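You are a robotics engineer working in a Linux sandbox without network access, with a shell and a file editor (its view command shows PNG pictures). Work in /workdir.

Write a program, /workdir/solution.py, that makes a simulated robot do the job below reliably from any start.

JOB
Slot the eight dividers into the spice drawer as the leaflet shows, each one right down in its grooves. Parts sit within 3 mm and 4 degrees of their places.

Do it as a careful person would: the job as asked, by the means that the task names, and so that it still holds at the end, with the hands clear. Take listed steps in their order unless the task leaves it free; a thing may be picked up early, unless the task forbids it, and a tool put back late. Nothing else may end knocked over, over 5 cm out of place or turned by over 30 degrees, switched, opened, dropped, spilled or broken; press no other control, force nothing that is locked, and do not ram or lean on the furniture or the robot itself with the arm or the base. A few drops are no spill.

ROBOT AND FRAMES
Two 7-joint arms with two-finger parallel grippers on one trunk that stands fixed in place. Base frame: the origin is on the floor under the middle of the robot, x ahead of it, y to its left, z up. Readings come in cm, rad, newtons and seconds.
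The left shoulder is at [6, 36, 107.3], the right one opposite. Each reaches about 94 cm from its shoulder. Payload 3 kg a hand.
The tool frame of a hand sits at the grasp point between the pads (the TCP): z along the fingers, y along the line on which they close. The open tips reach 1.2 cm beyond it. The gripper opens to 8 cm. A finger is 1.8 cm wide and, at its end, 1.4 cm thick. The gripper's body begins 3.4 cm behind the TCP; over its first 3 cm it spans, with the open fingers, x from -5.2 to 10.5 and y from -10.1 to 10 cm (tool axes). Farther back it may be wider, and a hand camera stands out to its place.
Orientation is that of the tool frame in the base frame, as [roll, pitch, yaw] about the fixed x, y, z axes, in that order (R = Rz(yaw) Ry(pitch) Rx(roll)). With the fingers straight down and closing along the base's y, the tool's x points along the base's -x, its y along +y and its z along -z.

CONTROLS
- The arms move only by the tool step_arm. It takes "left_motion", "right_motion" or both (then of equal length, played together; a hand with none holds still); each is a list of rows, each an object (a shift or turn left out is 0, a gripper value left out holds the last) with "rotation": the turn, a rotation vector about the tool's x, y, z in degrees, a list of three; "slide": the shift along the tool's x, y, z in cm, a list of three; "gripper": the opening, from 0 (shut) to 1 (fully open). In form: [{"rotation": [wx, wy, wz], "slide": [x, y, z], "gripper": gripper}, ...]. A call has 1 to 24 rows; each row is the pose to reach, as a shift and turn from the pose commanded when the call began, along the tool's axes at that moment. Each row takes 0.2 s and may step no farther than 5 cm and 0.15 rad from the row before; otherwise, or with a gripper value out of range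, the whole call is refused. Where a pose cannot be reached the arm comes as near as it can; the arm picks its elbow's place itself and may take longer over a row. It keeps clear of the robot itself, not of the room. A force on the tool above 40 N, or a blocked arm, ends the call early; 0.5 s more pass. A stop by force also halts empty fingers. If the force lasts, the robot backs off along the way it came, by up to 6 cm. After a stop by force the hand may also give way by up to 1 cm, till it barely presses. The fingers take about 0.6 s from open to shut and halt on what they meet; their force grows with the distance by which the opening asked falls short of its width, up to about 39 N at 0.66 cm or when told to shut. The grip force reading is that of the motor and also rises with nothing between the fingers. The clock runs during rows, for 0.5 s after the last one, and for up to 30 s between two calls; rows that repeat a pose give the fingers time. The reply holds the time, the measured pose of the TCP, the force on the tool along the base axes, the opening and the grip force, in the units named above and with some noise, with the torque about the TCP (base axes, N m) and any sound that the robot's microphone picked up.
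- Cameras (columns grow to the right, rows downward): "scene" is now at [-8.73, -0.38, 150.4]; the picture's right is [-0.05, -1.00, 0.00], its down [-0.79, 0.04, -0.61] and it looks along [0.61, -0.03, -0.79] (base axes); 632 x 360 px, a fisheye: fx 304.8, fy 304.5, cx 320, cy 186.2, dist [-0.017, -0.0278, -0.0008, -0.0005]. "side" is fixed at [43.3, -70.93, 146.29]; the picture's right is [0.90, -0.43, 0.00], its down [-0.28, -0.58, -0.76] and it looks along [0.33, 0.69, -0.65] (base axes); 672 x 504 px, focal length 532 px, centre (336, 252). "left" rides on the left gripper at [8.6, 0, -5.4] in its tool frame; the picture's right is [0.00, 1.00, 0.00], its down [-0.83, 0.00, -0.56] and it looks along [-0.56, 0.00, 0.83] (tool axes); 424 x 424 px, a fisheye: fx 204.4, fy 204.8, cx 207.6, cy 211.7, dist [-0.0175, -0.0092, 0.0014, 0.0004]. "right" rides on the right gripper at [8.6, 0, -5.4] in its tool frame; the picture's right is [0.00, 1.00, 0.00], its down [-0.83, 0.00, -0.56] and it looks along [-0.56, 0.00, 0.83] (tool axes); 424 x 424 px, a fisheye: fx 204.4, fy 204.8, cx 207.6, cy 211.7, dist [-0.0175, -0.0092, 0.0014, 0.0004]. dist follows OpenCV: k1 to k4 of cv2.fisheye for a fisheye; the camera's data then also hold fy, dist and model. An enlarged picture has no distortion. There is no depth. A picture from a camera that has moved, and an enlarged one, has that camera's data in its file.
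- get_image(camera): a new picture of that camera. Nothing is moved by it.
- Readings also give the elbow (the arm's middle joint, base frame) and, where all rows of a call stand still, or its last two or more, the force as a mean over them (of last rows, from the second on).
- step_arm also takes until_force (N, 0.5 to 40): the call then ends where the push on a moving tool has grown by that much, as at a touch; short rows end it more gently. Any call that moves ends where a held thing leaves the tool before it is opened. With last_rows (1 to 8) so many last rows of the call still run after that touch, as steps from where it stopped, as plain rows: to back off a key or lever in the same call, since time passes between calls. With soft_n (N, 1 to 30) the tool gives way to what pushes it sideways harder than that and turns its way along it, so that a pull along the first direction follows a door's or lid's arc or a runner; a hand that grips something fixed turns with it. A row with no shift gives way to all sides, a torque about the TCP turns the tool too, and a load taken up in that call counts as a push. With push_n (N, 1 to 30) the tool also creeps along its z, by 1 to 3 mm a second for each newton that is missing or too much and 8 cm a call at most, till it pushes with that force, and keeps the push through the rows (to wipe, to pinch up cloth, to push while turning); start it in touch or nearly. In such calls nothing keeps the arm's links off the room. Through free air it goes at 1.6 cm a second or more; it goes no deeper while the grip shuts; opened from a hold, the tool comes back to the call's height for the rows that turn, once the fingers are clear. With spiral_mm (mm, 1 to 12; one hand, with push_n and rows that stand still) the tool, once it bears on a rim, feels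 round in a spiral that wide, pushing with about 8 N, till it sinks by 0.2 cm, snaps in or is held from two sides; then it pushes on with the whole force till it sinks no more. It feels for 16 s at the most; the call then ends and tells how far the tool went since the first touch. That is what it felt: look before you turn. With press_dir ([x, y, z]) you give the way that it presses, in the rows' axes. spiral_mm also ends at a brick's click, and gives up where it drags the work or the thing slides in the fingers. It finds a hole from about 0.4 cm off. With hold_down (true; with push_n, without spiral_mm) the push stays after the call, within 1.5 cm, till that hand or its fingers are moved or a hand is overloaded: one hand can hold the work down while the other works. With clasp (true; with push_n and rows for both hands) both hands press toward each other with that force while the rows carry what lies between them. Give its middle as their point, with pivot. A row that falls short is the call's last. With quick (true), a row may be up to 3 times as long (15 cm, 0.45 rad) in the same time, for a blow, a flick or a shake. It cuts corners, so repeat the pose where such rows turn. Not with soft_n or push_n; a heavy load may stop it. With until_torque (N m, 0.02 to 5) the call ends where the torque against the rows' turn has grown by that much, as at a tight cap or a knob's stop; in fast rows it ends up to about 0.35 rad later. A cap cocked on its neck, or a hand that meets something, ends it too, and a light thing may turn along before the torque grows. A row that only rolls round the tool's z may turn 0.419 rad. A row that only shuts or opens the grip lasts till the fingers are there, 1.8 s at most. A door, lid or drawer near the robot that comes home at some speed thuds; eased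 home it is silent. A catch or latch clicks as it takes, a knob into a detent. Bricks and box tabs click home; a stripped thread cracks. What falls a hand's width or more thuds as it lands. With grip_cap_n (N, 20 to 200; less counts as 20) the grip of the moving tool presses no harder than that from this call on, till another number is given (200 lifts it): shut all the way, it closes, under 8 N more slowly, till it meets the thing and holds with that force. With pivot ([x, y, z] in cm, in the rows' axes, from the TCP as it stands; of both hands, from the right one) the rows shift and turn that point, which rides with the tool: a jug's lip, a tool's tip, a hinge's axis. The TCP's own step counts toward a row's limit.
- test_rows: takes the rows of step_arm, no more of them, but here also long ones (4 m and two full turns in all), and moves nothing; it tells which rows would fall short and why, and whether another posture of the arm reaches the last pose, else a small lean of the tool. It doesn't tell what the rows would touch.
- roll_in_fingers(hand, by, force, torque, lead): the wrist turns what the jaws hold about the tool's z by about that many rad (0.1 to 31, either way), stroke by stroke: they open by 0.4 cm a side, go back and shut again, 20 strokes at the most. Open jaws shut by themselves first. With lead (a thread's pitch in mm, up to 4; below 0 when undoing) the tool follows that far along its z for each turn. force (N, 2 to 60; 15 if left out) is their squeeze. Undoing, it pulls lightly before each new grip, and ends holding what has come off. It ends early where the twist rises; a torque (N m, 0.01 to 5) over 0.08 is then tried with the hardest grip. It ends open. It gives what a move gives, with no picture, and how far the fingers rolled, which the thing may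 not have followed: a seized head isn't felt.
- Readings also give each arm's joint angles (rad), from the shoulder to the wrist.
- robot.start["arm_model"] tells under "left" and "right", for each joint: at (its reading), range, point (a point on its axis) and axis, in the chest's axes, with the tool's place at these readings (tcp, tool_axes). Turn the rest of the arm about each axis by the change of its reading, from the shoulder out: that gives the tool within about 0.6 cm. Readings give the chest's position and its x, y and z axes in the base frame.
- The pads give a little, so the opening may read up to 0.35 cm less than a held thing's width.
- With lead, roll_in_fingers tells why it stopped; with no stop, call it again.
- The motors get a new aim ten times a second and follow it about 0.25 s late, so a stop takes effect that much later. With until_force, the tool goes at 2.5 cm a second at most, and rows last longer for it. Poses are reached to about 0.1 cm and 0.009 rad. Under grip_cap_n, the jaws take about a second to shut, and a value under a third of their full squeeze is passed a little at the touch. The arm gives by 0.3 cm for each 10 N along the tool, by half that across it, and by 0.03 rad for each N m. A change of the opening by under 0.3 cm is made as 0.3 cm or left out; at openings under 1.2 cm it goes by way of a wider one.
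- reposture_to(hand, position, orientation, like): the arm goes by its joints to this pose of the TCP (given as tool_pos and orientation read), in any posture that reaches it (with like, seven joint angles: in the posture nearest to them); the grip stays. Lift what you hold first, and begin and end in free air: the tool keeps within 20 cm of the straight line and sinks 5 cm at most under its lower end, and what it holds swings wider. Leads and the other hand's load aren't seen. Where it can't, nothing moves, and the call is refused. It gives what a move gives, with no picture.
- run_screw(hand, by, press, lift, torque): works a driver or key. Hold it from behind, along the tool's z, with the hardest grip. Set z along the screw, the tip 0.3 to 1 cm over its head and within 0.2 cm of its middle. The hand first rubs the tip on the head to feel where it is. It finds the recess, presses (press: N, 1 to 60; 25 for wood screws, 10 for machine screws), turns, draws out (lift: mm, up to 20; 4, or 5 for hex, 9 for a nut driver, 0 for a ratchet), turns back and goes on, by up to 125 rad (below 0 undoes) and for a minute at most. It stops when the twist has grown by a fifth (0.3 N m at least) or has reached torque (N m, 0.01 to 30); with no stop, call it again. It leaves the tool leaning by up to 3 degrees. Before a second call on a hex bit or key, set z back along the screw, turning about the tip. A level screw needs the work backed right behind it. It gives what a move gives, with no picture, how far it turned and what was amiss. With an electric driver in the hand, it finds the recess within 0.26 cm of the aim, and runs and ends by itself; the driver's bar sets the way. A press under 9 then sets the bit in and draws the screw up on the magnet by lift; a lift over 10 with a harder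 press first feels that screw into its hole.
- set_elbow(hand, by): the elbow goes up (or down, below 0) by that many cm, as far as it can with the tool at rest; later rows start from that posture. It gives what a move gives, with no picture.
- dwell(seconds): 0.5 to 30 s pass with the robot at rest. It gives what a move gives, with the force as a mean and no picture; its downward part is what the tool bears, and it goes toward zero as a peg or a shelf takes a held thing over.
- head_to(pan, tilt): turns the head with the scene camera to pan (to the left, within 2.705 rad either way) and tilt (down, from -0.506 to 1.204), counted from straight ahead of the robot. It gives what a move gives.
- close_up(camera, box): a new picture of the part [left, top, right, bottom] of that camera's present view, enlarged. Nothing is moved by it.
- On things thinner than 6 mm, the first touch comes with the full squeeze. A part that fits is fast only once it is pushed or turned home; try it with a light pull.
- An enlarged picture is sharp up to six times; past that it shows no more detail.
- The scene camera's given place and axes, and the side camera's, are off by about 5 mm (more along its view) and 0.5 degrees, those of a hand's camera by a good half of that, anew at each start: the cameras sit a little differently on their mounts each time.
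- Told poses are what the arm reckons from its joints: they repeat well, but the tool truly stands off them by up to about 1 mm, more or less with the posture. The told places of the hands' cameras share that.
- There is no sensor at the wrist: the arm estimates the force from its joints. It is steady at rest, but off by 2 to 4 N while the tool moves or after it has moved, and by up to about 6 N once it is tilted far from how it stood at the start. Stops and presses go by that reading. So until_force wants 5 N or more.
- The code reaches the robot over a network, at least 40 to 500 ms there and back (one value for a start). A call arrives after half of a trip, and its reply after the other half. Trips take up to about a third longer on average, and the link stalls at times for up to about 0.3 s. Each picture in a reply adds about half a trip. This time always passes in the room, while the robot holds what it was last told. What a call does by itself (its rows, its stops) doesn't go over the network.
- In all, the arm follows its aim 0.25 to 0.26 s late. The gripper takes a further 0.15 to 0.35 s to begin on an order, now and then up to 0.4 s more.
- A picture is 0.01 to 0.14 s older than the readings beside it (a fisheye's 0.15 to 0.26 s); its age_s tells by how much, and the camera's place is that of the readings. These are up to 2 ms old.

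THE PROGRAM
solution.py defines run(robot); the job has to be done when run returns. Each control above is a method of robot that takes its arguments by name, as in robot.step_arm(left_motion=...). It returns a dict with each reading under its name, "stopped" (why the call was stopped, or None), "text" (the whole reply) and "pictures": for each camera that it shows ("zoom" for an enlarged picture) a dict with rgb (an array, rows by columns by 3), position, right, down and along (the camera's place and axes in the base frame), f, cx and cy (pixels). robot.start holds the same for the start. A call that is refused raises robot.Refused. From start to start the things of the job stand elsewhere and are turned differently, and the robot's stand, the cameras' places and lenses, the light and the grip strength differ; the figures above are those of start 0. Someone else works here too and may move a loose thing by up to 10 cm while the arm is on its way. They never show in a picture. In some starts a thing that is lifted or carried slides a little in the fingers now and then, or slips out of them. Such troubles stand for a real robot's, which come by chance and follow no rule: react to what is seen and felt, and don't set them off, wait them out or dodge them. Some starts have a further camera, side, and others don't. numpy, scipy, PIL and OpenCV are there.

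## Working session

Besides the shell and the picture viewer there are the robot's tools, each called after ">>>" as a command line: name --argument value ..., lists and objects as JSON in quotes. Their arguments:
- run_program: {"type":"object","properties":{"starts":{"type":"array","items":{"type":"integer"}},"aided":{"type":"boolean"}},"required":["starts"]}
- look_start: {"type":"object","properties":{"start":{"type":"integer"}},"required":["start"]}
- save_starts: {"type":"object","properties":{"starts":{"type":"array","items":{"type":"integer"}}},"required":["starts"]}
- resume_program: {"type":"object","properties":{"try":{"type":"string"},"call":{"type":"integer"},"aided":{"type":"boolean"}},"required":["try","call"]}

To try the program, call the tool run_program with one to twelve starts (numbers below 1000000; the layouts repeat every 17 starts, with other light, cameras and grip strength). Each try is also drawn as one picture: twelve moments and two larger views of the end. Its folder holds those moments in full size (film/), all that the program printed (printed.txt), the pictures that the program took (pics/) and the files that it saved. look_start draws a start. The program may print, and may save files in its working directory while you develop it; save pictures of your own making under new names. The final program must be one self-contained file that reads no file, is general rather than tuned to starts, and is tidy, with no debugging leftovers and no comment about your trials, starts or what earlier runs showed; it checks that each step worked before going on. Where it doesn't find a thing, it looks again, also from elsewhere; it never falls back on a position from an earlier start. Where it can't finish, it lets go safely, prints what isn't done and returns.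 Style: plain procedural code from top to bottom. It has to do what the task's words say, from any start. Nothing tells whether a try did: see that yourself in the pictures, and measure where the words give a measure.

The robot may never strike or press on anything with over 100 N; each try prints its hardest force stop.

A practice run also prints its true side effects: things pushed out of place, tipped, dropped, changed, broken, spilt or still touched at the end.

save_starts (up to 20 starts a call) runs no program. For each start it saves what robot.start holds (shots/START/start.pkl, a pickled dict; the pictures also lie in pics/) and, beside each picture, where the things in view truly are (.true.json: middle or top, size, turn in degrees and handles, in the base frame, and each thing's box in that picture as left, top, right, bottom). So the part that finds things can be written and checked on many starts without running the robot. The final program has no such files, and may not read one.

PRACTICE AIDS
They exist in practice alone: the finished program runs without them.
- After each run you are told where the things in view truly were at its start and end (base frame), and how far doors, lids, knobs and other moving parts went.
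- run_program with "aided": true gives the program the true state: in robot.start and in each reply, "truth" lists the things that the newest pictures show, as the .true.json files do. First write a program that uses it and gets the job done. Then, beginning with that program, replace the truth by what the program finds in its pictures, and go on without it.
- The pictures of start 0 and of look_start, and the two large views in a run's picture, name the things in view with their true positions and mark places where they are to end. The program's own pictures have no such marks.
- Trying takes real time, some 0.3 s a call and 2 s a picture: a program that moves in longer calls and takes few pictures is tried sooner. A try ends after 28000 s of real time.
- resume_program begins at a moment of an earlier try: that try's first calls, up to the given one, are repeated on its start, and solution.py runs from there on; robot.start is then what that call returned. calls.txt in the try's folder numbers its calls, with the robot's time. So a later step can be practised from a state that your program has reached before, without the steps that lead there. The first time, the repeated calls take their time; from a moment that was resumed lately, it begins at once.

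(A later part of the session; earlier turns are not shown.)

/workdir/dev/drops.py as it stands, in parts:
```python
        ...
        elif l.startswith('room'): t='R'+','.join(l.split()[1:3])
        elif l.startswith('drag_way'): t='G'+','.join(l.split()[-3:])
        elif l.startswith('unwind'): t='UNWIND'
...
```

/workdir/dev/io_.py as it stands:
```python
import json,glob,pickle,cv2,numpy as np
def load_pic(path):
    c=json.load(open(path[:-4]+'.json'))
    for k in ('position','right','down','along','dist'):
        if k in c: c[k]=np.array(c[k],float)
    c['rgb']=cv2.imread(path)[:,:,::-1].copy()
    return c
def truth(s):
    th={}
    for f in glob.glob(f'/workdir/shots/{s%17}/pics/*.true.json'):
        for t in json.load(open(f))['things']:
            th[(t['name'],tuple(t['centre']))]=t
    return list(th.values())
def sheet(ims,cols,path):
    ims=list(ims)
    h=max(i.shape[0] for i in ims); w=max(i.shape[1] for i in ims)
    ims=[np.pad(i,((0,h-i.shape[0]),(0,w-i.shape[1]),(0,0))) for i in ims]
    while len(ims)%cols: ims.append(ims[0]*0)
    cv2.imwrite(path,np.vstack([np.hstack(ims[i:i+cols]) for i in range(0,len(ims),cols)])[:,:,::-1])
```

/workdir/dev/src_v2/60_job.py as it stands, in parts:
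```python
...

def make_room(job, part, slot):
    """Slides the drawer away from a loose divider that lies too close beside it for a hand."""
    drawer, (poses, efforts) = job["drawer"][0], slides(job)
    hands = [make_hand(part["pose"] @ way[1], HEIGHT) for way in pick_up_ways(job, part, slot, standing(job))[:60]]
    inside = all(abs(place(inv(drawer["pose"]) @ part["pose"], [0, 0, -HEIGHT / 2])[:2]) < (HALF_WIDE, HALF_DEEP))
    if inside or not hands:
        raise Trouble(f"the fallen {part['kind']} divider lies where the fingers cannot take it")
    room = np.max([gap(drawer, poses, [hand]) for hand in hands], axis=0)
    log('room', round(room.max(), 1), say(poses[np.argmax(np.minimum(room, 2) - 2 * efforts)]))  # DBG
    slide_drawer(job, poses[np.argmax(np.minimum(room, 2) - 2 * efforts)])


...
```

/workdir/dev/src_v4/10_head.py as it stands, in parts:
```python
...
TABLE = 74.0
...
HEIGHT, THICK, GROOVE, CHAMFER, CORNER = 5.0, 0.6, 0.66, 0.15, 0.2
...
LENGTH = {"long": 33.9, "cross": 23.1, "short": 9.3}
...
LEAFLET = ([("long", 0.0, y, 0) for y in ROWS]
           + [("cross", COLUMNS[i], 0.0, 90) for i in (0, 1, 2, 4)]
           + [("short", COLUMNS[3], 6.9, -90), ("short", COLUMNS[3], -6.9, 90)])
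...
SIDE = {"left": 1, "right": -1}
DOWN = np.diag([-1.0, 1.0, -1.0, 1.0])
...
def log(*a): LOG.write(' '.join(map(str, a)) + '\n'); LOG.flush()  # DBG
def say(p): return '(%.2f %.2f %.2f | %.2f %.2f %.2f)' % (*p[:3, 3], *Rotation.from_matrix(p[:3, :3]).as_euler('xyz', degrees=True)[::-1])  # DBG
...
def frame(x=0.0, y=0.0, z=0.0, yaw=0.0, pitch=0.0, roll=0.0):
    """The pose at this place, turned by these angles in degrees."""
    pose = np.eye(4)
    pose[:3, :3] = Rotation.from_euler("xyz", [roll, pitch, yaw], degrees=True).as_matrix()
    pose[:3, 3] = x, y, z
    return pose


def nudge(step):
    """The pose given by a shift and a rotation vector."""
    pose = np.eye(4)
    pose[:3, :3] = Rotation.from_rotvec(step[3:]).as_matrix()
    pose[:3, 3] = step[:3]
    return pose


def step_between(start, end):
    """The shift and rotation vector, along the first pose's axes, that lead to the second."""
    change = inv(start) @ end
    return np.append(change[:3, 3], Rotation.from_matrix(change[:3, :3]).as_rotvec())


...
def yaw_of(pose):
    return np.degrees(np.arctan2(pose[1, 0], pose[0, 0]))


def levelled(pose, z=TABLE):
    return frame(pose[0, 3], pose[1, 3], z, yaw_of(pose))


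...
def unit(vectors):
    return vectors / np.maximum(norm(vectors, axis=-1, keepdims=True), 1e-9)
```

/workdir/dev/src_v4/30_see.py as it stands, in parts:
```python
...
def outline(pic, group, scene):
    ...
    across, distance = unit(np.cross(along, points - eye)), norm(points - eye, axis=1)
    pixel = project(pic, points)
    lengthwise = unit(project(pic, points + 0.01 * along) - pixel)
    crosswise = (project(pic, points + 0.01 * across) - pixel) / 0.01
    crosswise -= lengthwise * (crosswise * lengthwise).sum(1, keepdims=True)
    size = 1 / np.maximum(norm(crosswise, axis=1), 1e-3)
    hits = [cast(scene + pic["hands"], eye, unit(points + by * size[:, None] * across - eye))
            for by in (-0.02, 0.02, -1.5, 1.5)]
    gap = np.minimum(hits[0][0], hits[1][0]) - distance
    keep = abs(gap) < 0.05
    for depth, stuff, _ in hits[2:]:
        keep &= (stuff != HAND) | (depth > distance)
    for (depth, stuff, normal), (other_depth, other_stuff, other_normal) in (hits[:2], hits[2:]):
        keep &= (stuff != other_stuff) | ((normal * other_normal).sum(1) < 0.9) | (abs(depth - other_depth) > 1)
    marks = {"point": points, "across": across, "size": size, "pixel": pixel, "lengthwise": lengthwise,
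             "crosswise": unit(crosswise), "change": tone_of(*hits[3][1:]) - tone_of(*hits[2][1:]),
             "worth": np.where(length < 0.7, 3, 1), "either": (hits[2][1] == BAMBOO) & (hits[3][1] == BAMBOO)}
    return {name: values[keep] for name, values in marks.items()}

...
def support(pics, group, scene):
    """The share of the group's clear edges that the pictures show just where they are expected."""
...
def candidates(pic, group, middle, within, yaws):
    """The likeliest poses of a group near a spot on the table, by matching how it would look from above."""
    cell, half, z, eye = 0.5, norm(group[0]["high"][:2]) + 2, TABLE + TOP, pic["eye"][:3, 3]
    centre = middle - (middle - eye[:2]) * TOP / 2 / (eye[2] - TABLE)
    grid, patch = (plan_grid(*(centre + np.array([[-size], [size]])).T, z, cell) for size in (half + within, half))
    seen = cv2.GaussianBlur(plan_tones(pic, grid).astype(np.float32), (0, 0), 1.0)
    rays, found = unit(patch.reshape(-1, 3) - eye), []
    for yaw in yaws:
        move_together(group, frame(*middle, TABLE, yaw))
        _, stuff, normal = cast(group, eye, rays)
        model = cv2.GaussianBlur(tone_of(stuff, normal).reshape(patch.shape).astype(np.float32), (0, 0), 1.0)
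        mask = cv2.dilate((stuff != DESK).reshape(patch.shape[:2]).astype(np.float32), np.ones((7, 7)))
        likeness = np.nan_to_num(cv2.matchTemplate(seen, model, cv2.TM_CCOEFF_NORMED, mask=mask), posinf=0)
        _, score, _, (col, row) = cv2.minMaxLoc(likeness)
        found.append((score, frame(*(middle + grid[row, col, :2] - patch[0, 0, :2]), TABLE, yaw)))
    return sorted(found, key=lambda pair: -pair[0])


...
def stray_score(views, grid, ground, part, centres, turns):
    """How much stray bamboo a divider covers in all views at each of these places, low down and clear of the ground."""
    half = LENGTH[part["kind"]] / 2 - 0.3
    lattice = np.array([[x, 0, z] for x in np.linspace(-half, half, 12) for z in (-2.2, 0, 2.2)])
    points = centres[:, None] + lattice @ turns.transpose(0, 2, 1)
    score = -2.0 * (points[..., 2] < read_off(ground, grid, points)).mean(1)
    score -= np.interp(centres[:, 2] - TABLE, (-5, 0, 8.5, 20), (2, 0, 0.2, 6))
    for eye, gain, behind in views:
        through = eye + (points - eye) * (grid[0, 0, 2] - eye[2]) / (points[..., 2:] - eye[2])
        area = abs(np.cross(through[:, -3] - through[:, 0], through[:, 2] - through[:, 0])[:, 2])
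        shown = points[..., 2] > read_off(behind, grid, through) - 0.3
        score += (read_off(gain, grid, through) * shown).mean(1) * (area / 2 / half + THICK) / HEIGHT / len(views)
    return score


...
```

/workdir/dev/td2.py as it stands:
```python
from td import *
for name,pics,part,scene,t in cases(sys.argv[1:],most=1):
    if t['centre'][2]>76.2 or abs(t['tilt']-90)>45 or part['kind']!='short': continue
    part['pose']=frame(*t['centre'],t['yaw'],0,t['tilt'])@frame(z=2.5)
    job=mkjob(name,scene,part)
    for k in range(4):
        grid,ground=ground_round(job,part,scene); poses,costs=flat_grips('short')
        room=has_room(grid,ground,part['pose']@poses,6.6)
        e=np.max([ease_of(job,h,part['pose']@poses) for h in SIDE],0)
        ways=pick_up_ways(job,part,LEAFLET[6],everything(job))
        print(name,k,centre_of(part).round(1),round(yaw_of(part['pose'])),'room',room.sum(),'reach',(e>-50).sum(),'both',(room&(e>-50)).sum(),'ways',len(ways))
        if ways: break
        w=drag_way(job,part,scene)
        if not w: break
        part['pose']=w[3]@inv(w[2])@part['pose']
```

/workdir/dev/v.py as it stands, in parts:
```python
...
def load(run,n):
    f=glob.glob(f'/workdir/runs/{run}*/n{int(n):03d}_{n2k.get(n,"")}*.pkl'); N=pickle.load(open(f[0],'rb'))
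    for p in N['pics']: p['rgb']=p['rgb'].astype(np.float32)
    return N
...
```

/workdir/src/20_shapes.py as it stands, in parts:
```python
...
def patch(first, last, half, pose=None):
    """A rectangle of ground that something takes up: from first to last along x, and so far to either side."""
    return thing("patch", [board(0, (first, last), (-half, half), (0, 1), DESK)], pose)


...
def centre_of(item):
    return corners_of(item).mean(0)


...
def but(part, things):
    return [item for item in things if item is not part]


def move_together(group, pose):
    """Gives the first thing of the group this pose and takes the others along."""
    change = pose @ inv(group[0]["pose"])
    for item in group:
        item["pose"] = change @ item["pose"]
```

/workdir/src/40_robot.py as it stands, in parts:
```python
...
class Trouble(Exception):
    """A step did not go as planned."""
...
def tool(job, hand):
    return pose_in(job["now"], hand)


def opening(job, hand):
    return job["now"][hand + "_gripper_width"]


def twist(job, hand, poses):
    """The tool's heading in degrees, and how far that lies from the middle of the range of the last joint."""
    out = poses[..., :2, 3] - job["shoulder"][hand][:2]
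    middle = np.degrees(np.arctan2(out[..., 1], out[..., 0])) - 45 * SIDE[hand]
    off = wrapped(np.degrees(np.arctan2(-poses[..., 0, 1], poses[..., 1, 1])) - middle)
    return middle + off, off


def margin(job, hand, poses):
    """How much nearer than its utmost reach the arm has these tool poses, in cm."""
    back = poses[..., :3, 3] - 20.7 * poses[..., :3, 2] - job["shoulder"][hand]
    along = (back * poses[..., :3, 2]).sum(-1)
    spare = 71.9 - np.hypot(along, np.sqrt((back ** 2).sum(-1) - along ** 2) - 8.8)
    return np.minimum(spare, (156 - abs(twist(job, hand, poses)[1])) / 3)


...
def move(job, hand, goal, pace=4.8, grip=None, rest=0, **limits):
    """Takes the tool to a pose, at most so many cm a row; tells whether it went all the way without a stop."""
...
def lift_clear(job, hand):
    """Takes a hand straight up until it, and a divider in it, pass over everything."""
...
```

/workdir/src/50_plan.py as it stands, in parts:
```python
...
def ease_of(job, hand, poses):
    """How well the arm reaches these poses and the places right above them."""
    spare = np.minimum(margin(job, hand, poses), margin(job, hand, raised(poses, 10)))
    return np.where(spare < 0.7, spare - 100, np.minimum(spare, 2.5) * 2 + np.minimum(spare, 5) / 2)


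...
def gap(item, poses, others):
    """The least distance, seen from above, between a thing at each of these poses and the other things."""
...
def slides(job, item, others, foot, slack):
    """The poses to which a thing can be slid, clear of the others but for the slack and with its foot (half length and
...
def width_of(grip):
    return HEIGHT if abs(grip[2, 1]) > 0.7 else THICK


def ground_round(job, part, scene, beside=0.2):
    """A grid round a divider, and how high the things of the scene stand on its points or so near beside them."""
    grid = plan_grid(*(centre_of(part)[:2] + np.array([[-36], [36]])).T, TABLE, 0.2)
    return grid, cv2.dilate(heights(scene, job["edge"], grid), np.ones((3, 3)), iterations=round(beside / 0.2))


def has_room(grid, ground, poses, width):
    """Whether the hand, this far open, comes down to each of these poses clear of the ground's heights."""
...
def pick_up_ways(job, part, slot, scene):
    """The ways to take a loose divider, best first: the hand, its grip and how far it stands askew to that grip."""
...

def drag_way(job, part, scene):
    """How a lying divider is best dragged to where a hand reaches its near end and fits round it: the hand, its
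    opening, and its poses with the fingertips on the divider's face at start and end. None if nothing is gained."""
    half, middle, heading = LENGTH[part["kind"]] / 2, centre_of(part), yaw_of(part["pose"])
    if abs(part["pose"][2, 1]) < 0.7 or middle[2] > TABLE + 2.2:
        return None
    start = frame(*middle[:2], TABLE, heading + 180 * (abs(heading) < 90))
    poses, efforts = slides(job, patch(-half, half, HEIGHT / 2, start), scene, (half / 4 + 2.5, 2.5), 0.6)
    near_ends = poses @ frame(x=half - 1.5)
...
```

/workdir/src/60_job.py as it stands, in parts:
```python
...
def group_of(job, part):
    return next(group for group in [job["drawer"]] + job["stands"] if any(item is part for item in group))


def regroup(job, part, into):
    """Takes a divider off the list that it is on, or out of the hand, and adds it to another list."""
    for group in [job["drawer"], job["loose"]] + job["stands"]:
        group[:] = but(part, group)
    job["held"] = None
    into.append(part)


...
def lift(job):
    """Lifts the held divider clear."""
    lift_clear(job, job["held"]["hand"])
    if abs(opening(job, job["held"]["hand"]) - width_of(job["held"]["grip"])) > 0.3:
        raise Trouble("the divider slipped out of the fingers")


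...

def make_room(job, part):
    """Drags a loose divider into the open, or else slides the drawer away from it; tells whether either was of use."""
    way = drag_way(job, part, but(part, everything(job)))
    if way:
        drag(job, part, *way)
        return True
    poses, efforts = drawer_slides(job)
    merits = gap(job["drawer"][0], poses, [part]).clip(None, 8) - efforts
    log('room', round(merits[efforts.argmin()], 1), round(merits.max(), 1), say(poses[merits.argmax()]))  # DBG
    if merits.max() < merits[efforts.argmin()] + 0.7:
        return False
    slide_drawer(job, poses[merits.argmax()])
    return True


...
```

```bash
cd /workdir && python3 - <<'EOF'
def sub(f, a, b):
    s=open(f).read(); assert s.count(a)==1,(f,a,s.count(a)); open(f,'w').write(s.replace(a,b))
R,P,J='src/40_robot.py','src/50_plan.py','src/60_job.py'
s=open(P).read()
i=s.index('def drag_way(')
s=s[:i]+'''def drag_ends(job, part, slot, scene, start):
    """Poses to which the ground under a lying divider is worth dragging, best first: a hand reaches its near end
    there and has more room round it. Away from the robot it goes only where it can be taken."""
    half, tall = LENGTH[part["kind"]] / 2, [item for item in scene if item["kind"] != "stand"]
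    poses, efforts = slides(job, patch(-half, half, HEIGHT / 2, start), scene, (half / 4 + 2.5, 2.5), 0.6)
    ends = poses @ frame(x=half - 1.5)
    reach = np.max([margin(job, hand, ends @ frame(yaw=180, pitch=-12) @ DOWN) for hand in SIDE], axis=0) - 1
    fingers, palm, camera = patch(-1, 1, 5.5), patch(-2.6, 2.6, 10.3), patch(0, 10.5, 2)
    room = np.min([gap(fingers, ends, scene), gap(palm, ends, tall), gap(camera, ends, tall)], axis=0)
    merits = np.minimum(reach, room).clip(None, 1.5) - efforts / 2
    better = np.argsort(-merits)[:(merits > merits[efforts.argmin()] + 0.5).sum()]
    for pose in poses[better[np.isin(np.arange(len(better)), np.arange(30) ** 2 * 2)]]:
        dragged = dict(part, pose=pose @ inv(start) @ part["pose"])
        if pose[0, 3] < start[0, 3] + 1 or pick_up_ways(job, dragged, slot, scene):
            yield pose


def drag_way(job, part, slot, scene):
    """How a lying divider is best dragged into the open: the hand, its opening, and its poses with the fingertips on
    the divider's face at the start and at the end. None if nothing is gained."""
    half, middle, heading = LENGTH[part["kind"]] / 2, centre_of(part), yaw_of(part["pose"])
    if abs(part["pose"][2, 1]) < 0.7 or middle[2] > TABLE + 2.2:
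        return None
    start = frame(*middle[:2], TABLE, heading + 180 * (abs(heading) < 90))
    grid, ground = ground_round(job, part, scene, 0.6)
    holds = (0, 6, 90), (half / 2 - 2.3, 6, 90), (half / 2, 1.5, 0)
    for end in drag_ends(job, part, slot, scene, start):
        path = np.array([start @ nudge(share * step_between(start, end)) for share in np.linspace(0, 1, 7)])
        options = []
        for hand, (near, width, turn), way, lean in itertools.product(SIDE, holds, (0, 180), range(-40, 41, 10)):
            presses = path @ frame(near, 0, middle[2] - TABLE + 1.5, turn + way, lean) @ DOWN
            ease = ease_of(job, hand, presses).min() - abs(lean) / 5 - near / 4 + width / 2
            if ease > -50 and np.ptp(twist(job, hand, presses)[0]) < 90:
                if has_room(grid, ground, presses, width).all():
                    options.append((ease, hand, width, presses[0], presses[-1]))
        if options:
            log('drag_way', say(start), say(end), len(options))  # DBG
            return max(options, key=lambda option: option[0])[1:]
    return None


'''
open(P,'w').write(s)
sub(J,'def make_room(job, part):','def make_room(job, part, slot):')
sub(J,'drag_way(job, part, but(','drag_way(job, part, slot, but(')
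sub(J,'make_room(job, part):\n','make_room(job, part, slot):\n')
sub('dev/td2.py','drag_way(job,part,scene)','drag_way(job,part,LEAFLET[6],scene)')
sub('dev/td.py','drag_way(job,part,scene)','drag_way(job,part,[x for x in LEAFLET if x[0]==part["kind"]][0],scene)')
s=open('src/30_see.py').read()
s=s.replace('grid, patch = (','grid, window = (').replace('unit(patch.reshape','unit(window.reshape').replace('patch.shape','window.shape').replace('patch[0, 0, :2]','window[0, 0, :2]')
s=s.replace('    lattice = np.array([[x, 0, z]','    face = np.array([[x, 0, z]').replace('+ lattice @ turns','+ face @ turns')
s=s.replace('''    gap = np.minimum(hits[0][0], hits[1][0]) - distance
    keep = abs(gap) < 0.05
''','''    keep = abs(np.minimum(hits[0][0], hits[1][0]) - distance) < 0.05
''')
open('src/30_see.py','w').write(s)
EOF
export OMP_NUM_THREADS=1; time python3 dev/td2.py 023 022 019 018 2>&1 | tail -40
```

```text
019_start7/n146 0 [81.6 32.3 74.8] -9 room 0 reach 237 both 0 ways 0
019_start7/n175 0 [81.6 32.3 74.8] -9 room 2 reach 237 both 2 ways 0
019_start7/n175 1 [68.1 33.3 74.8] -9 room 2 reach 363 both 2 ways 4
019_start8/n126 0 [76.2 28.1 74.3] -2 room 0 reach 294 both 0 ways 0
019_start8/n151 0 [76.2 28.1 74.3] -2 room 0 reach 294 both 0 ways 0
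019_start8/n151 1 [62.7 30.1 74.3] -17 room 0 reach 405 both 0 ways 0
019_start8/n151 2 [61.2 32.1 74.3] -22 room 0 reach 340 both 0 ways 0
019_start8/n151 3 [61.2 34.1 74.3] -47 room 14 reach 217 both 7 ways 2
022_start0/n126 0 [90.  11.9 74.3] 117 room 14 reach 16 both 0 ways 0
022_start13/n154 0 [70.2 25.4 74.8] 16 room 0 reach 355 both 0 ways 0
022_start13/n162 0 [70.7 25.  74.7] 16 room 0 reach 351 both 0 ways 0
022_start13/n162 1 [84.2 24.  74.7] 16 room 0 reach 183 both 0 ways 4
022_start13/n165 0 [72.6 23.9 74.3] 16 room 0 reach 315 both 0 ways 0
022_start13/n165 1 [83.1 23.9 74.3] 16 room 28 reach 203 both 16 ways 4
022_start13/n168 0 [77.9 21.3 74.3] 16 room 14 reach 249 both 10 ways 2
022_start2/n116 0 [64.6 30.9 74.3] 5 room 0 reach 381 both 0 ways 0
022_start2/n116 1 [55.6 32.9 74.3] -5 room 0 reach 459 both 0 ways 0
022_start2/n116 2 [55.6 39.9 74.3] -5 room 28 reach 459 both 28 ways 10
022_start2/n119 0 [62.9 31.5 74.3] -3 room 0 reach 401 both 0 ways 0
022_start2/n119 1 [58.4 32.5 74.3] -8 room 0 reach 425 both 0 ways 0
022_start2/n119 2 [56.9 40.5 74.3] -3 room 28 reach 445 both 28 ways 10
022_start2/n122 0 [59.  33.3 74.3] -20 room 0 reach 421 both 0 ways 0
022_start2/n122 1 [56.  39.3 74.3] -20 room 28 reach 232 both 14 ways 5
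022_start2/n125 0 [58.1 34.4 74.3] -30 room 2 reach 224 both 1 ways 1
022_start7/n145 0 [78.5 31.  74.8] -25 room 0 reach 129 both 0 ways 0
023_start10/n144 0 [69.6 31.3 76. ] 58 room 0 reach 403 both 0 ways 9
023_start11/n152 0 [85.6 22.5 74.3] -166 room 0 reach 181 both 0 ways 0
023_start11/n152 1 [85.6 20.5 74.3] 169 room 22 reach 177 both 6 ways 2
023_start12/n095 0 [89.8 28.8 74.3] 180 room 17 reach 141 both 0 ways 0
023_start9/n119 0 [79.1 31.  74.3] 12 room 0 reach 249 both 0 ways 0
023_start9/n119 1 [65.6 33.  74.3] -8 room 0 reach 373 both 0 ways 0
023_start9/n119 2 [61.1 36.  74.3] -13 room 28 reach 417 both 28 ways 10
023_start9/n122 0 [65.1 32.1 74.3] -3 room 0 reach 377 both 0 ways 0
023_start9/n122 1 [63.6 33.1 74.3] -33 room 12 reach 202 both 6 ways 2
023_start9/n125 0 [63.1 34.1 74.3] -21 room 14 reach 281 both 7 ways 2
real	1m9.264s
user	0m59.497s
sys	0m5.533s
```

```bash
cd /workdir && python3 - <<'EOF'
def sub(f, a, b):
    s=open(f).read(); assert s.count(a)==1,(f,a,s.count(a)); open(f,'w').write(s.replace(a,b))
R,P,J='src/40_robot.py','src/50_plan.py','src/60_job.py'
sub(J,'''    """Lifts the held divider clear."""
    lift_clear(job, job["held"]["hand"])
    if abs(opening(job, job["held"]["hand"]) - width_of(job["held"]["grip"])) > 0.3:
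        raise Trouble("the divider slipped out of the fingers")
''','''    """Lifts the held divider clear, and checks that it has come along and nothing else with it."""
    hand, part, grip = (job["held"][name] for name in ("hand", "part", "grip"))
    start = tool(job, hand)
    lift_clear(job, hand)
    if abs(opening(job, hand) - width_of(grip)) > 0.3:
        raise Trouble("the divider slipped out of the fingers")
    if job["now"][hand + "_force"][2] < -9:
        move(job, hand, start, pace=1)
        regroup(job, part, job["loose"])
        raise Trouble("the divider is stuck")
''')
sub('dev/drops.py',"elif l.startswith('drag_way'): t='G'+','.join(l.split()[-3:])","elif l.startswith('drag_way'): t='G'+l.split()[-1]\n        elif l.startswith('MOVED'): t='| '+l\n        elif l.startswith('down') and float(l.split()[3])>6.2: t='z'+l.split()[3]")
EOF
cat > dev/tail_move.py <<'EOF'


# corrupts the believed pose of a stand or the drawer, as if it had been moved
_rng = np.random.default_rng()
_examine, _insert, _slide, _count = examine, insert, slide_drawer, {"n": 0}
def _shove(group):
    d, a, turn = _rng.uniform(3, 10), _rng.uniform(0, 360), _rng.uniform(-25, 25)
    p = levelled(group[0]["pose"])
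    move_together(group, frame(p[0, 3] + d * np.cos(np.radians(a)), p[1, 3] + d * np.sin(np.radians(a)), TABLE, yaw_of(p) + turn))
    log('MOVED %s %.0f %.0f' % (group[0]['kind'], d, turn))
def examine(job, part, slot):
    if job["mishaps"] == 0 and _rng.random() < 0.3: _shove(group_of(job, part))
    _examine(job, part, slot)
def insert(job, slot):
    if job["mishaps"] == 0 and _rng.random() < 0.3: _shove(job["drawer"])
    _insert(job, slot)
def slide_drawer(job, goal):
    if job["mishaps"] == 0 and _rng.random() < 0.5: _shove(job["drawer"])
    _slide(job, goal)
_run = run
def run(robot):
    import traceback, builtins
    global print
    print = log
    try:
        _run(robot)
    except Exception:
        log(traceback.format_exc()); builtins.print('FAILED', traceback.format_exc()[-200:])
EOF
./build.sh dev dev/tail_move.py
```

```text
1575 solution.py
```

>>> run_program --starts '[2,6,12,15,16]' --aided true

```text
start 2: the program ran to its end; ended at 1485 s after 871 calls; force stops 0; side effects: none; picture: runs/024_start2/film.png
truly, at the start (base frame, cm): spice drawer middle [75.1, 10.9, 77.4], turned 92.0 degrees; long divider middle [74.7, 50.0, 77.4], turned -1.0 degrees; long divider middle [74.5, 41.0, 77.4], turned -1.0 degrees; cross divider middle [83.6, -16.1, 77.4], turned 13.0 degrees; cross divider middle [84.6, -20.5, 77.4], turned 13.0 degrees; cross divider middle [85.6, -24.9, 77.4], turned 13.0 degrees; cross divider middle [86.6, -29.3, 77.4], turned 13.0 degrees; short divider middle [74.6, 45.5, 77.4], turned -1.0 degrees; short divider middle [74.5, 36.5, 77.4], turned -1.0 degrees; strip stand middle [85.1, -22.7, 75.2], turned -77.0 degrees; strip stand middle [74.6, 43.3, 75.2], turned -91.0 degrees
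truly, at the end (base frame, cm): spice drawer middle [64.7, 9.2, 77.4], turned 92.0 degrees; long divider middle [58.9, 8.9, 77.3], turned -88.0 degrees; long divider middle [66.5, 9.3, 77.3], turned -88.0 degrees; cross divider middle [63.2, -2.1, 77.3], turned -178.0 degrees; cross divider middle [63.0, 3.5, 77.3], turned -178.0 degrees; cross divider middle [69.5, 9.4, 84.4], turned 4.0 degrees; cross divider middle [62.3, 20.3, 77.3], turned 2.0 degrees; short divider middle [55.6, 14.4, 77.3], turned -178.0 degrees; short divider middle [62.2, 9.1, 79.8], turned -177.0 degrees; strip stand middle [74.6, 43.3, 75.2], turned -91.0 degrees

start 6: the program ran to its end; ended at 785 s after 503 calls; force stops 0; side effects: none; picture: runs/024_start6/film.png
truly, at the start (base frame, cm): spice drawer middle [84.4, 1.6, 77.4], turned -80.0 degrees; long divider middle [80.8, 40.7, 77.4], turned -2.0 degrees; long divider middle [80.5, 31.7, 77.4], turned -2.0 degrees; cross divider middle [77.7, -25.7, 77.4], turned 9.0 degrees; cross divider middle [78.4, -30.2, 77.4], turned 9.0 degrees; cross divider middle [79.0, -34.6, 77.4], turned 9.0 degrees; cross divider middle [79.7, -39.1, 77.4], turned 9.0 degrees; short divider middle [80.6, 36.2, 77.4], turned -2.0 degrees; short divider middle [80.3, 27.2, 77.4], turned -2.0 degrees; strip stand middle [80.6, 34.0, 75.2], turned -92.0 degrees; strip stand middle [78.7, -32.4, 75.2], turned -81.0 degrees
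truly, at the end (base frame, cm): spice drawer middle [84.1, 1.6, 77.4], turned -83.0 degrees; long divider middle [89.7, 2.3, 77.3], turned -83.0 degrees; long divider middle [82.2, 1.4, 77.3], turned -83.0 degrees; cross divider middle [84.6, 13.0, 77.3], turned 7.0 degrees; cross divider middle [85.3, 7.4, 77.3], turned 7.0 degrees; cross divider middle [85.9, 1.9, 77.3], turned 7.0 degrees; cross divider middle [87.2, -9.3, 77.3], turned 7.0 degrees; short divider middle [79.8, -4.5, 77.3], turned -173.0 degrees; short divider middle [93.4, -2.9, 77.3], turned 7.0 degrees; strip stand middle [78.7, -32.2, 75.2], turned -81.0 degrees

start 12: the program ran to its end; ended at 555 s after 353 calls; force stops 0; side effects: none; picture: runs/024_start12/film.png
truly, at the start (base frame, cm): spice drawer middle [79.7, 10.9, 77.4], turned -91.0 degrees; long divider middle [81.7, 49.0, 77.4], turned 11.0 degrees; long divider middle [83.5, 40.1, 77.4], turned 11.0 degrees; cross divider middle [82.3, -16.5, 77.4], turned -22.0 degrees; cross divider middle [80.7, -20.7, 77.4], turned -22.0 degrees; cross divider middle [79.0, -24.9, 77.4], turned -22.0 degrees; cross divider middle [77.3, -29.1, 77.4], turned -22.0 degrees; short divider middle [82.6, 44.6, 77.4], turned 11.0 degrees; short divider middle [84.3, 35.7, 77.4], turned 11.0 degrees; strip stand middle [83.0, 42.4, 75.2], turned -79.0 degrees
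truly, at the end (base frame, cm): spice drawer middle [78.1, 10.7, 77.4], turned -91.0 degrees; long divider middle [83.9, 10.6, 77.3], turned -91.0 degrees; long divider middle [76.2, 10.7, 77.3], turned -91.0 degrees; cross divider middle [80.2, 21.8, 77.3], turned -1.0 degrees; cross divider middle [80.2, 16.2, 77.3], turned -1.0 degrees; cross divider middle [80.0, 10.6, 77.3], turned -1.0 degrees; cross divider middle [79.8, -0.6, 77.3], turned -1.0 degrees; short divider middle [73.1, 5.1, 77.3], turned 179.0 degrees; short divider middle [86.8, 4.9, 77.3], turned -1.0 degrees

start 15: the program ran to its end; ended at 605 s after 367 calls; force stops 0; side effects: none; picture: runs/024_start15/film.png
truly, at the start (base frame, cm): spice drawer middle [80.3, -5.1, 77.4], turned -169.0 degrees; long divider middle [77.8, 33.0, 77.4], turned 13.0 degrees; long divider middle [79.8, 24.2, 77.4], turned 13.0 degrees; cross divider middle [77.2, -33.3, 77.4], turned -19.0 degrees; cross divider middle [75.7, -37.5, 77.4], turned -19.0 degrees; cross divider middle [74.2, -41.7, 77.4], turned -19.0 degrees; cross divider middle [72.7, -46.0, 77.4], turned -19.0 degrees; short divider middle [78.8, 28.6, 77.4], turned 13.0 degrees; short divider middle [80.8, 19.8, 77.4], turned 13.0 degrees; strip stand middle [79.3, 26.4, 75.2], turned -77.0 degrees; strip stand middle [74.9, -39.6, 75.2], turned -109.0 degrees
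truly, at the end (base frame, cm): spice drawer middle [79.7, -5.1, 77.4], turned -169.0 degrees; long divider middle [80.8, -10.7, 77.3], turned 11.0 degrees; long divider middle [79.3, -3.2, 77.3], turned 11.0 degrees; cross divider middle [91.1, -4.8, 77.3], turned -79.0 degrees; cross divider middle [85.6, -5.9, 77.3], turned -79.0 degrees; cross divider middle [80.1, -7.0, 77.3], turned -79.0 degrees; cross divider middle [69.1, -9.1, 77.3], turned -79.0 degrees; short divider middle [73.3, -1.4, 77.3], turned 101.0 degrees; short divider middle [75.9, -14.8, 77.3], turned -79.0 degrees; strip stand middle [75.0, -39.5, 75.2], turned -109.0 degrees

start 16: the program ran to its end; ended at 853 s after 378 calls; force stops 0; side effects: none; picture: runs/024_start16/film.png
truly, at the start (base frame, cm): spice drawer middle [75.5, 6.1, 77.4], turned -92.0 degrees; long divider middle [83.6, 45.0, 77.4], turned -2.0 degrees; long divider middle [83.4, 36.0, 77.4], turned -2.0 degrees; cross divider middle [67.4, -21.1, 77.4], turned -7.0 degrees; cross divider middle [66.9, -25.6, 77.4], turned -7.0 degrees; cross divider middle [66.4, -30.0, 77.4], turned -7.0 degrees; cross divider middle [65.9, -34.5, 77.4], turned -7.0 degrees; short divider middle [83.5, 40.5, 77.4], turned -2.0 degrees; short divider middle [83.2, 31.5, 77.4], turned -2.0 degrees; strip stand middle [66.6, -27.8, 75.2], turned -97.0 degrees
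truly, at the end (base frame, cm): spice drawer middle [73.9, 6.4, 77.4], turned -91.0 degrees; long divider middle [79.6, 6.3, 77.3], turned -91.0 degrees; long divider middle [72.0, 6.4, 77.3], turned -91.0 degrees; cross divider middle [75.9, 17.6, 77.3], turned -1.0 degrees; cross divider middle [75.9, 12.0, 77.3], turned -1.0 degrees; cross divider middle [75.8, 6.4, 77.3], turned -1.0 degrees; cross divider middle [65.8, -34.5, 77.4], turned -7.0 degrees; short divider middle [83.5, 40.5, 77.4], turned -2.0 degrees; short divider middle [83.2, 31.5, 77.4], turned -2.0 degrees; strip stand middle [66.6, -27.8, 75.2], turned -97.0 degrees
```

```bash
cd /workdir && python3 dev/drops.py 024 | cut -c1-900
```

```text
== 024_start12
   long | MOVED drawer 4 -19 | !it had been S0.0 S0.03
   long | MOVED stand 3 -4 | MOVED drawer 6 -22 | !it had been S0.0 S0.05
   cross | MOVED drawer 7 -15 | !it had been S0.0 S0.04
   cross | MOVED stand 10 16 | !it had been S0.0 S0.16
   short S0.0 S0.14 | MOVED drawer 8 14 | !it had been | All eight dividers are down in
== 024_start15
    | MOVED drawer 6 -24 | !it had been
   long | MOVED stand 4 -12 | !it had been S0.0 S0.08
   cross | MOVED stand 9 24 | !it had been S0.0 S0.13
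   cross | MOVED stand 7 -13 | !it had been S0.0 S0.13
   cross | MOVED stand 7 1 | !it had been S0.0 S0.05
   short | MOVED stand 4 -19 | !it had been S0.0 S0.11
   short S0.0 S0.13 | MOVED drawer 10 -5 | !it had been | All eight dividers are down in
== 024_start16
   long | MOVED stand 9 -13 | !it had been S0.0 S0.08
   long | MOVED stand 6 -4 | MOVED drawer 6 20 | !it had been S0.0 S0.05
   cross | MOVED drawer 7 -23 | !it had been S0.0 S0.05
   cross | MOVED stand 4 -16 | !it had been S0.0 S0.05
   cross S0.0 | MOVED drawer 7 4 | !it should stand L0.99 [65.9, 17.4, 77.3 y-2.0 t0] W0,0 | !not be taken L0.77 W0,0 | !not be taken L0.43 [65.8, 11.8, 77.3 y-2.0 t0] L0.73 W0,0 | !not be taken L0.36 [69.4, 6.1, 77.3 y-92.0 t0] L0.45 W0,0 | !not be taken L0.43 L0.3 | !not be taken L0.74 W0,0 | !not be taken L0.42 L0.44 | !not be taken L0.54 W0,0 | !not be taken L0.49 W9,9 c0.84 | !divider is stuck L0.37 [65.8, 12.0, 77.3 y-3.0 t0] L0.92 [61.8, 6.5, 77.3 y-92.0 t0] W0,0 R-2.6,7.5 | !fallen cross divider | Stopped: there was no room rou
== 024_start2
   cross | MOVED stand 7 -11 | !it had been S0.0 S0.02
   cross | MOVED stand 5 9 S0.0 S0.04
   cross S0.0 | MOVED drawer 6 -5 S0.02
   cross S0.0 | MOVED drawer 8 6 | !it should stand L0.84 [62.7, 8.9, 77.3 y2.0 t0] W0,0 | !not be taken L1.06 W106,106 c0.98 S0.0 S0.13
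   short | MOVED drawer 5 -9 | !enter its grooves | !enter its grooves | !enter its grooves L0.76 [62.6, 14.5, 77.3 y-178.0 t0] W33,33 c0.66 z9.64 | !the drawer's floor z9.63 | !the drawer's floor z9.77 | !the drawer's floor L1.47 [60.3, 12.3, 80.2 y3.0 t90] W305,78 c0.69 m0.77 z9.75 | !the drawer's floor | !be made out | !be made out L0.54 [68.9, 9.4, 84.5 y4.0 t8] W10,10 c0.28 W10,10 c0.28 | !do not agree L0.32 L0.32 [66.5, 9.3, 77.3 y-88.0 t0] S0.0 S0.08
   short L0.32 [69.5, 9.4, 84.4 y4.0 t8] L0.31 [62.2, 9.1, 79.8 y-177.0 t0] | !not be taken L1.33 [106.8, 21.5, 87.3 y-96.0 t0] W0,0 R8.0,8.0 | !not be taken L0.8 W0,0 R8.0,8.0 | !not be taken L0.87 W0,0 R8.0,8.0 | !not be taken L0.94 W0,0 R8.0,8.0 | !not be taken L0.82 W0,0 R8.0,8.0 | !not be taken L1.06 W0,0 R8.0,8.0 | !not be taken L0.93 W0,0 R8.0,8.0 | !not be taken L0.81 W0,0 R8.0,8.0 | !not be taken L0.87 W0,0 R8.0,8.0 | !not be taken L1.05 W0,0 R8.0,8.0 | !not be taken | Stopped: the fallen short divi
== 024_start6
    | MOVED drawer 4 -12 | !it had been
   long S0.0 | MOVED drawer 10 2 | !it had been S0.0 S0.0 S0.07
   long | MOVED stand 9 11 | !it had been S0.0 S0.09
   cross | MOVED stand 9 16 | !it had been S0.0 S0.1
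   cross S0.0 | MOVED drawer 10 23 | !it had been S0.0 S0.0 S0.04
   cross | MOVED stand 9 15 | !it had been S0.0 S0.04
   short | MOVED stand 9 -19 | !it had been S0.0 S0.1
   short | MOVED stand 4 -6 z7.84 | !the drawer's floor z7.76 S0.0 | !it should stand L0.81 [66.7, -2.0, 79.1 y-178.0 t17] W130,130 c0.91 S0.0 S0.1 | MOVED drawer 4 8 | All eight dividers are down in
```

```bash
cd /workdir && for s in 2 6 12 15 16; do echo == $s; grep -v "^  \|tried" runs/024_start$s/log.txt | grep -A2 "^MOVED" | grep -v "^--\|TROUBLE\|^spot" | cut -c1-130 | awk '/^MOVED/{printf "\n%s : ",$0; next} {printf "%s %s ; ",$1, ($1=="locate"||$1=="find")?$10:$3}'; echo; done; echo; grep -h "^locate" runs/0{13,14,15,16,17,18,19,22,23}*/log.txt | awk '{printf "%s %.2f\n",$2,int($10*20)/20}' | sort | uniq -c | tr '\n' ';'
```

```text
== 2

MOVED stand 7 -11 : locate 0.36 ; find 0.74 ; 
MOVED stand 5 9 : locate 0.77 ; part 0.73 ; 
MOVED drawer 6 -5 : locate 0.89 ; part 0.81 ; 
MOVED drawer 8 6 : locate 0.7 ; part 0.0 ; 
MOVED drawer 5 -9 : locate 0.83 ; held 0.79 ; 
== 6

MOVED drawer 4 -12 : locate 0.44 ; find 0.88 ; 
MOVED drawer 10 2 : locate 0.09 ; find 0.84 ; 
MOVED stand 9 11 : locate 0.3 ; find 0.74 ; 
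MOVED stand 9 16 : locate 0.11 ; find 0.78 ; 
MOVED drawer 10 23 : locate 0.17 ; find 0.85 ; 
MOVED stand 9 15 : locate 0.21 ; find 0.78 ; 
MOVED stand 9 -19 : locate 0.15 ; find 0.73 ; 
MOVED stand 4 -6 : locate 0.72 ; part 0.84 ; 
MOVED drawer 4 8 : locate 0.87 ; locate 0.89 ; 
== 12

MOVED drawer 4 -19 : locate 0.18 ; find 0.86 ; 
MOVED stand 3 -4 : locate 0.7 ; part 0.82 ; 
MOVED drawer 6 -22 : locate 0.16 ; find 0.89 ; 
MOVED drawer 7 -15 : locate 0.15 ; find 0.91 ; 
MOVED stand 10 16 : locate 0.37 ; find 0.76 ; 
MOVED drawer 8 14 : locate 0.33 ; find 0.91 ; 
== 15

MOVED drawer 6 -24 : locate 0.14 ; find 0.9 ; 
MOVED stand 4 -12 : locate 0.46 ; find 0.82 ; 
MOVED stand 9 24 : locate 0.2 ; find 0.86 ; 
MOVED stand 7 -13 : locate 0.55 ; find 0.83 ; 
MOVED stand 7 1 : locate 0.49 ; find 0.81 ; 
MOVED stand 4 -19 : locate 0.19 ; find 0.77 ; 
MOVED drawer 10 -5 : locate 0.52 ; find 0.9 ; 
== 16

MOVED stand 9 -13 : locate 0.15 ; find 0.79 ; 
MOVED stand 6 -4 : locate 0.83 ; part 0.9 ; 
MOVED drawer 6 20 : locate 0.13 ; find 0.95 ; 
MOVED drawer 7 -23 : locate 0.13 ; find 0.97 ; 
MOVED stand 4 -16 : locate 0.28 ; find 0.84 ; 
MOVED drawer 7 4 : locate 0.66 ; part 0.16 ; 

      1 drawer 0.10;      2 drawer 0.30;      2 drawer 0.45;      1 drawer 0.55;     14 drawer 0.65;     53 drawer 0.70;    193 drawer 0.75;    533 drawer 0.80;    657 drawer 0.85;    176 drawer 0.90;      1 drawer 0.95;      2 stand 0.10;      1 stand 0.20;      1 stand 0.25;      1 stand 0.35;      2 stand 0.40;      8 stand 0.45;      6 stand 0.50;     13 stand 0.55;     12 stand 0.60;     34 stand 0.65;     90 stand 0.70;    210 stand 0.75;    239 stand 0.80;    128 stand 0.85;     18 stand 0.90;
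```

```bash
cd /workdir && grep -v "^  \|tried" runs/024_start16/log.txt | grep -A8 "MOVED drawer 7 4" | cut -c1-170; grep -v "^  \|tried" runs/024_start2/log.txt | grep -A12 "MOVED drawer [685] " | cut -c1-170; cat dev/v.py
```

```text
MOVED drawer 7 4
locate drawer (65.35 0.53 73.96 | -91.96 -0.05 0.01) 0.66 [-1.57  0.87 -0.04  0.01 -0.1  -6.45]
part cross 0.16 [-0.01  0.   -0.29  0.   -1.13 -0.  ]
TROUBLE a cross divider is not where it should stand
Trying again: a cross divider is not where it should stand.
loose cross 0.99 (65.94 17.28 77.22 | -1.94 -0.06 179.81) [([65.9, 17.4, 77.3], -2.0, 0)]
pick_up_way 0 0 []
TROUBLE the cross divider that fell into the drawer could not be taken
Trying again: the cross divider that fell into the drawer could not be taken.
MOVED drawer 6 -5
locate drawer (62.70 8.99 74.05 | 92.28 0.07 -0.02) 0.89 [-2.11 -5.9   0.05 -0.05  0.11  8.28]
part cross 0.81 [ 0.   -0.   -0.01 -0.    0.05 -0.  ]
seated 0.02
===== ('cross', np.float64(11.2), 0.0, 90) 347.9
locate stand (84.96 -22.33 74.03 | 102.11 0.03 0.06) 0.76 [-0.03  0.01  0.03  0.1   0.05 -0.04]
part cross 0.84 [ 0.09 -0.01 -0.   -1.31 -0.01  0.01]
locate stand (85.00 -22.27 74.02 | 102.17 -0.01 0.03) 0.8 [ 0.05 -0.05  0.02  0.06 -0.02  0.12]
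locate drawer (62.85 9.11 74.03 | 92.29 0.05 -0.14) 0.88 [ 0.12 -0.15  0.03 -0.24  0.09  0.03]
held cross 0.75 [-0.    0.24  0.01 -0.01 -0.51  0.37] in drawer (11.30 0.18 14.81 | -89.81 -0.24 -0.05)
locate drawer (62.79 9.10 74.02 | 92.20 0.10 -0.05) 0.9 [-0.01  0.05  0.02 -0.09  0.18 -0.17]
held cross 0.87 [-0.04 -0.02 -0.01 -0.02  0.49 -0.15] in drawer (11.11 -0.04 11.43 | -90.31 0.47 -0.01)
locate drawer (62.79 9.08 74.03 | 92.21 0.03 -0.11) 0.89 [-0.02  0.    0.03 -0.19  0.06  0.02]
--
MOVED drawer 8 6
locate drawer (62.96 3.31 74.00 | 92.22 0.01 -0.00) 0.7 [-0.54 -5.51  0.   -0.01  0.02 -9.69]
part cross 0.0 [ 0.   -0.    0.06  0.    0.23  0.  ]
TROUBLE a cross divider is not where it should stand
Trying again: a cross divider is not where it should stand.
loose cross 0.84 (62.63 8.93 77.39 | 2.00 0.31 179.22) [([62.7, 8.9, 77.3], 2.0, 0)]
pick_up_way 0 0 []
TROUBLE the cross divider that fell into the drawer could not be taken
Trying again: the cross divider that fell into the drawer could not be taken.
loose cross 1.06 (62.64 8.95 77.32 | 2.13 0.07 -0.11) [([62.7, 8.9, 77.3], 2.0, 0)]
pick_up_way 106 106 [(np.float64(15.6), 'left', '(-5.70 0.00 -0.90 | 180.00 0.00 180.00)', '(0.00 0.00 0.00 | 0.00 0.00 0.00)')]
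closer 0.98 [ 0.01  0.01  0.   -0.35  0.05 -0.18]
locate drawer (62.85 3.31 74.01 | 92.35 -0.16 0.32) 0.77 [ 0.01  0.1   0.01  0.56 -0.28  0.23]
--
MOVED drawer 5 -9
locate drawer (62.81 9.08 74.09 | 92.73 -0.02 -0.19) 0.83 [ 1.06 -1.92  0.09 -0.32 -0.06 17.23]
held short 0.79 [ 0.03  0.05 -0.19 -0.05  8.24  0.89] in drawer (5.93 7.78 14.60 | -98.92 4.50 -0.15)
locate drawer (62.73 9.01 74.04 | 92.30 -0.11 -0.19) 0.79 [-0.07  0.08  0.04 -0.33 -0.18 -0.76]
held short 0.65 [ 0.06  0.01  0.02  0.01 -2.28 -0.54] in drawer (5.63 6.85 11.59 | -89.60 -1.15 -0.05)
locate drawer (62.74 9.01 74.07 | 92.30 -0.08 -0.29) 0.81 [-0.   -0.01  0.07 -0.5  -0.14 -0.  ]
held short 0.63 [-0.09  0.   -0.01 -0.    2.68  0.09] in drawer (5.57 6.91 10.82 | -90.06 1.97 -0.03)
locate drawer (62.74 9.02 74.09 | 92.36 -0.11 -0.26) 0.79 [ 0.02 -0.    0.09 -0.45 -0.18  0.11]
held short 0.65 [ 0.07  0.02  0.02 -0.04 -2.1   0.08] in drawer (5.62 6.56 11.53 | -90.02 -1.44 -0.08)
locate drawer (62.74 9.00 74.04 | 92.28 -0.08 -0.22) 0.79 [-0.02  0.    0.04 -0.38 -0.15 -0.14]
held short 0.68 [-0.25 -0.01  0.01  0.03  3.03 -0.13] in drawer (5.53 6.85 10.69 | -90.12 1.87 0.08)
locate drawer (62.76 9.02 74.05 | 92.38 -0.13 -0.25) 0.79 [ 0.02 -0.03  0.05 -0.44 -0.24  0.17]
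held short 0.57 [ 0.07  0.02  0.01 -0.03 -1.88  0.3 ] in drawer (5.65 6.33 11.55 | -89.65 -1.47 -0.18)
# v.py run n1 n2 ... : overlay of notes
from h import *
import sys
def load(run,n):
    f=glob.glob(f'/workdir/runs/{run}*/n{int(n):03d}_{n2k.get(n,"")}*.pkl'); N=pickle.load(open(f[0],'rb'))
    for p in N['pics']: p['rgb']=p['rgb'].astype(np.float32)
    return N
n2k={}
def note_(run,tag):
    n,_,k=tag.partition(':')
    N=pickle.load(open(sorted(glob.glob(f'/workdir/runs/{run}*/n{int(n):03d}_{k}*.pkl'))[0],'rb'))
    for p in N['pics']: p['rgb']=p['rgb'].astype(np.float32)
    return N
if __name__=='__main__':
    ims=[]
    for tag in sys.argv[2:]:
        N=note_(sys.argv[1],tag)
        for p in N['pics']: ims.append(draw(p,N.get('group',N['scene']),N['scene'],1.3))
    sheet(ims,3,'/workdir/view/a.png')
```

```bash
cd /workdir && cat > dev/alias.py <<'EOF'
from h import *
import random
fs=sorted(sum([glob.glob(f'/workdir/runs/{a}*/n*_locate.pkl') for a in sys.argv[2:]],[]))
random.seed(0); fs=random.sample(fs,min(len(fs),int(sys.argv[1])))
res=[]
t0=time.time()
for f in fs:
    N=pickle.load(open(f,'rb')); pics=N['pics'][:1]; g=N['group']; scene=N['scene']
    for p in pics: p['rgb']=p['rgb'].astype(np.float32)
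    pose=g[0]['pose']; s=support(pics,g,scene); alts=[]
    for d in ([(5.6,0),(-5.6,0),(0,7.6),(0,-7.6)] if g[0]['kind']=='drawer' else [(4.5,0),(-4.5,0),(0,5),(0,-5)]):
        move_together(g,pose@frame(*d)); alts.append(support(pics,g,scene))
    res.append((g[0]['kind'],s,max(alts[:2]),max(alts[2:]),f[14:],len(g)))
print((time.time()-t0)/len(fs))
for k in ('drawer','stand'):
    R=[r for r in res if r[0]==k]; a=np.array([r[1:4] for r in R])
    print(k,len(R),'own',np.percentile(a[:,0],[0,2,10,50]).round(2),'altx',np.percentile(a[:,1],[50,90,100]).round(2),'alty',np.percentile(a[:,2],[50,90,100]).round(2),'gapx',np.percentile(a[:,0]-a[:,1],[0,2,10,50]).round(2))
    for r in sorted(R,key=lambda r:r[1]-max(r[2:4]))[:8]: print('  ',np.round(r[1:4],2),r[4:])
EOF
export OMP_NUM_THREADS=1; (python3 dev/alias.py 350 013 014 015 023 > /tmp/a1.txt &) ; python3 dev/alias.py 250 024 > /tmp/a2.txt; sleep 45; cat /tmp/a1.txt /tmp/a2.txt; grep -h "^locate stand" runs/0{13,14,15}*/log.txt | awk '{printf "%s %.2f\n",$2,int($10*20)/20}' | sort | uniq -c | tr '\n' ';'
```

```text
0.2364161021368844
drawer 241 own [0.12 0.69 0.76 0.86] altx [0.67 0.77 0.85] alty [0.52 0.62 0.68] gapx [-0.01  0.01  0.06  0.19]
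   [0.12 0.13 0.11] ('023_start6/n144_locate.pkl', 7)
   [0.3  0.29 0.28] ('023_start6/n154_locate.pkl', 7)
   [0.84 0.83 0.54] ('023_start9/n057_locate.pkl', 3)
   [0.86 0.85 0.38] ('013_start22/n040_locate.pkl', 2)
   [0.86 0.85 0.49] ('023_start1/n076_locate.pkl', 3)
   [0.85 0.84 0.49] ('023_start5/n052_locate.pkl', 3)
   [0.81 0.79 0.24] ('023_start5/n034_locate.pkl', 2)
   [0.78 0.76 0.32] ('013_start22/n034_locate.pkl', 2)
stand 109 own [0.27 0.41 0.63 0.77] altx [0.45 0.64 0.72] alty [0.39 0.49 0.61] gapx [0.01 0.08 0.17 0.3 ]
   [0.41 0.31 0.41] ('013_start33/n021_locate.pkl', 5)
   [0.55 0.47 0.55] ('013_start32/n023_locate.pkl', 5)
   [0.37 0.29 0.37] ('013_start33/n022_locate.pkl', 5)
   [0.27 0.27 0.14] ('013_start28/n036_locate.pkl', 5)
   [0.55 0.47 0.54] ('013_start32/n026_locate.pkl', 5)
   [0.41 0.31 0.38] ('013_start33/n023_locate.pkl', 5)
   [0.46 0.35 0.41] ('013_start32/n010_locate.pkl', 5)
   [0.79 0.72 0.61] ('013_start22/n042_locate.pkl', 5)
0.24134646701812745
drawer 180 own [0.09 0.32 0.72 0.82] altx [0.68 0.8  0.91] alty [0.52 0.6  0.75] gapx [-0.25 -0.11  0.02  0.14]
   [0.66 0.91 0.4 ] ('024_start16/n093_locate.pkl', 6)
   [0.66 0.89 0.39] ('024_start16/n141_locate.pkl', 5)
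   [0.52 0.59 0.75] ('024_start15/n136_locate.pkl', 9)
   [0.7  0.85 0.57] ('024_start2/n092_locate.pkl', 7)
   [0.67 0.79 0.39] ('024_start16/n140_locate.pkl', 5)
   [0.68 0.78 0.48] ('024_start2/n109_locate.pkl', 7)
   [0.74 0.81 0.5 ] ('024_start2/n102_locate.pkl', 6)
   [0.09 0.08 0.12] ('024_start6/n034_locate.pkl', 2)
stand 70 own [0.11 0.16 0.36 0.77] altx [0.43 0.6  0.67] alty [0.37 0.45 0.55] gapx [-0.03  0.    0.1   0.31]
   [0.37 0.06 0.55] ('024_start12/n093_locate.pkl', 2)
   [0.3  0.21 0.48] ('024_start6/n038_locate.pkl', 4)
   [0.11 0.14 0.12] ('024_start6/n065_locate.pkl', 4)
   [0.2  0.21 0.22] ('024_start15/n048_locate.pkl', 5)
   [0.36 0.29 0.36] ('024_start2/n042_locate.pkl', 5)
   [0.15 0.13 0.12] ('024_start16/n018_locate.pkl', 5)
   [0.19 0.16 0.12] ('024_start15/n105_locate.pkl', 3)
   [0.21 0.16 0.09] ('024_start6/n095_locate.pkl', 2)
      2 stand 0.10;      1 stand 0.20;      1 stand 0.25;      1 stand 0.35;      2 stand 0.40;      7 stand 0.45;      6 stand 0.50;     10 stand 0.55;      2 stand 0.60;      3 stand 0.65;     10 stand 0.70;      8 stand 0.75;     12 stand 0.80;      9 stand 0.85;
```

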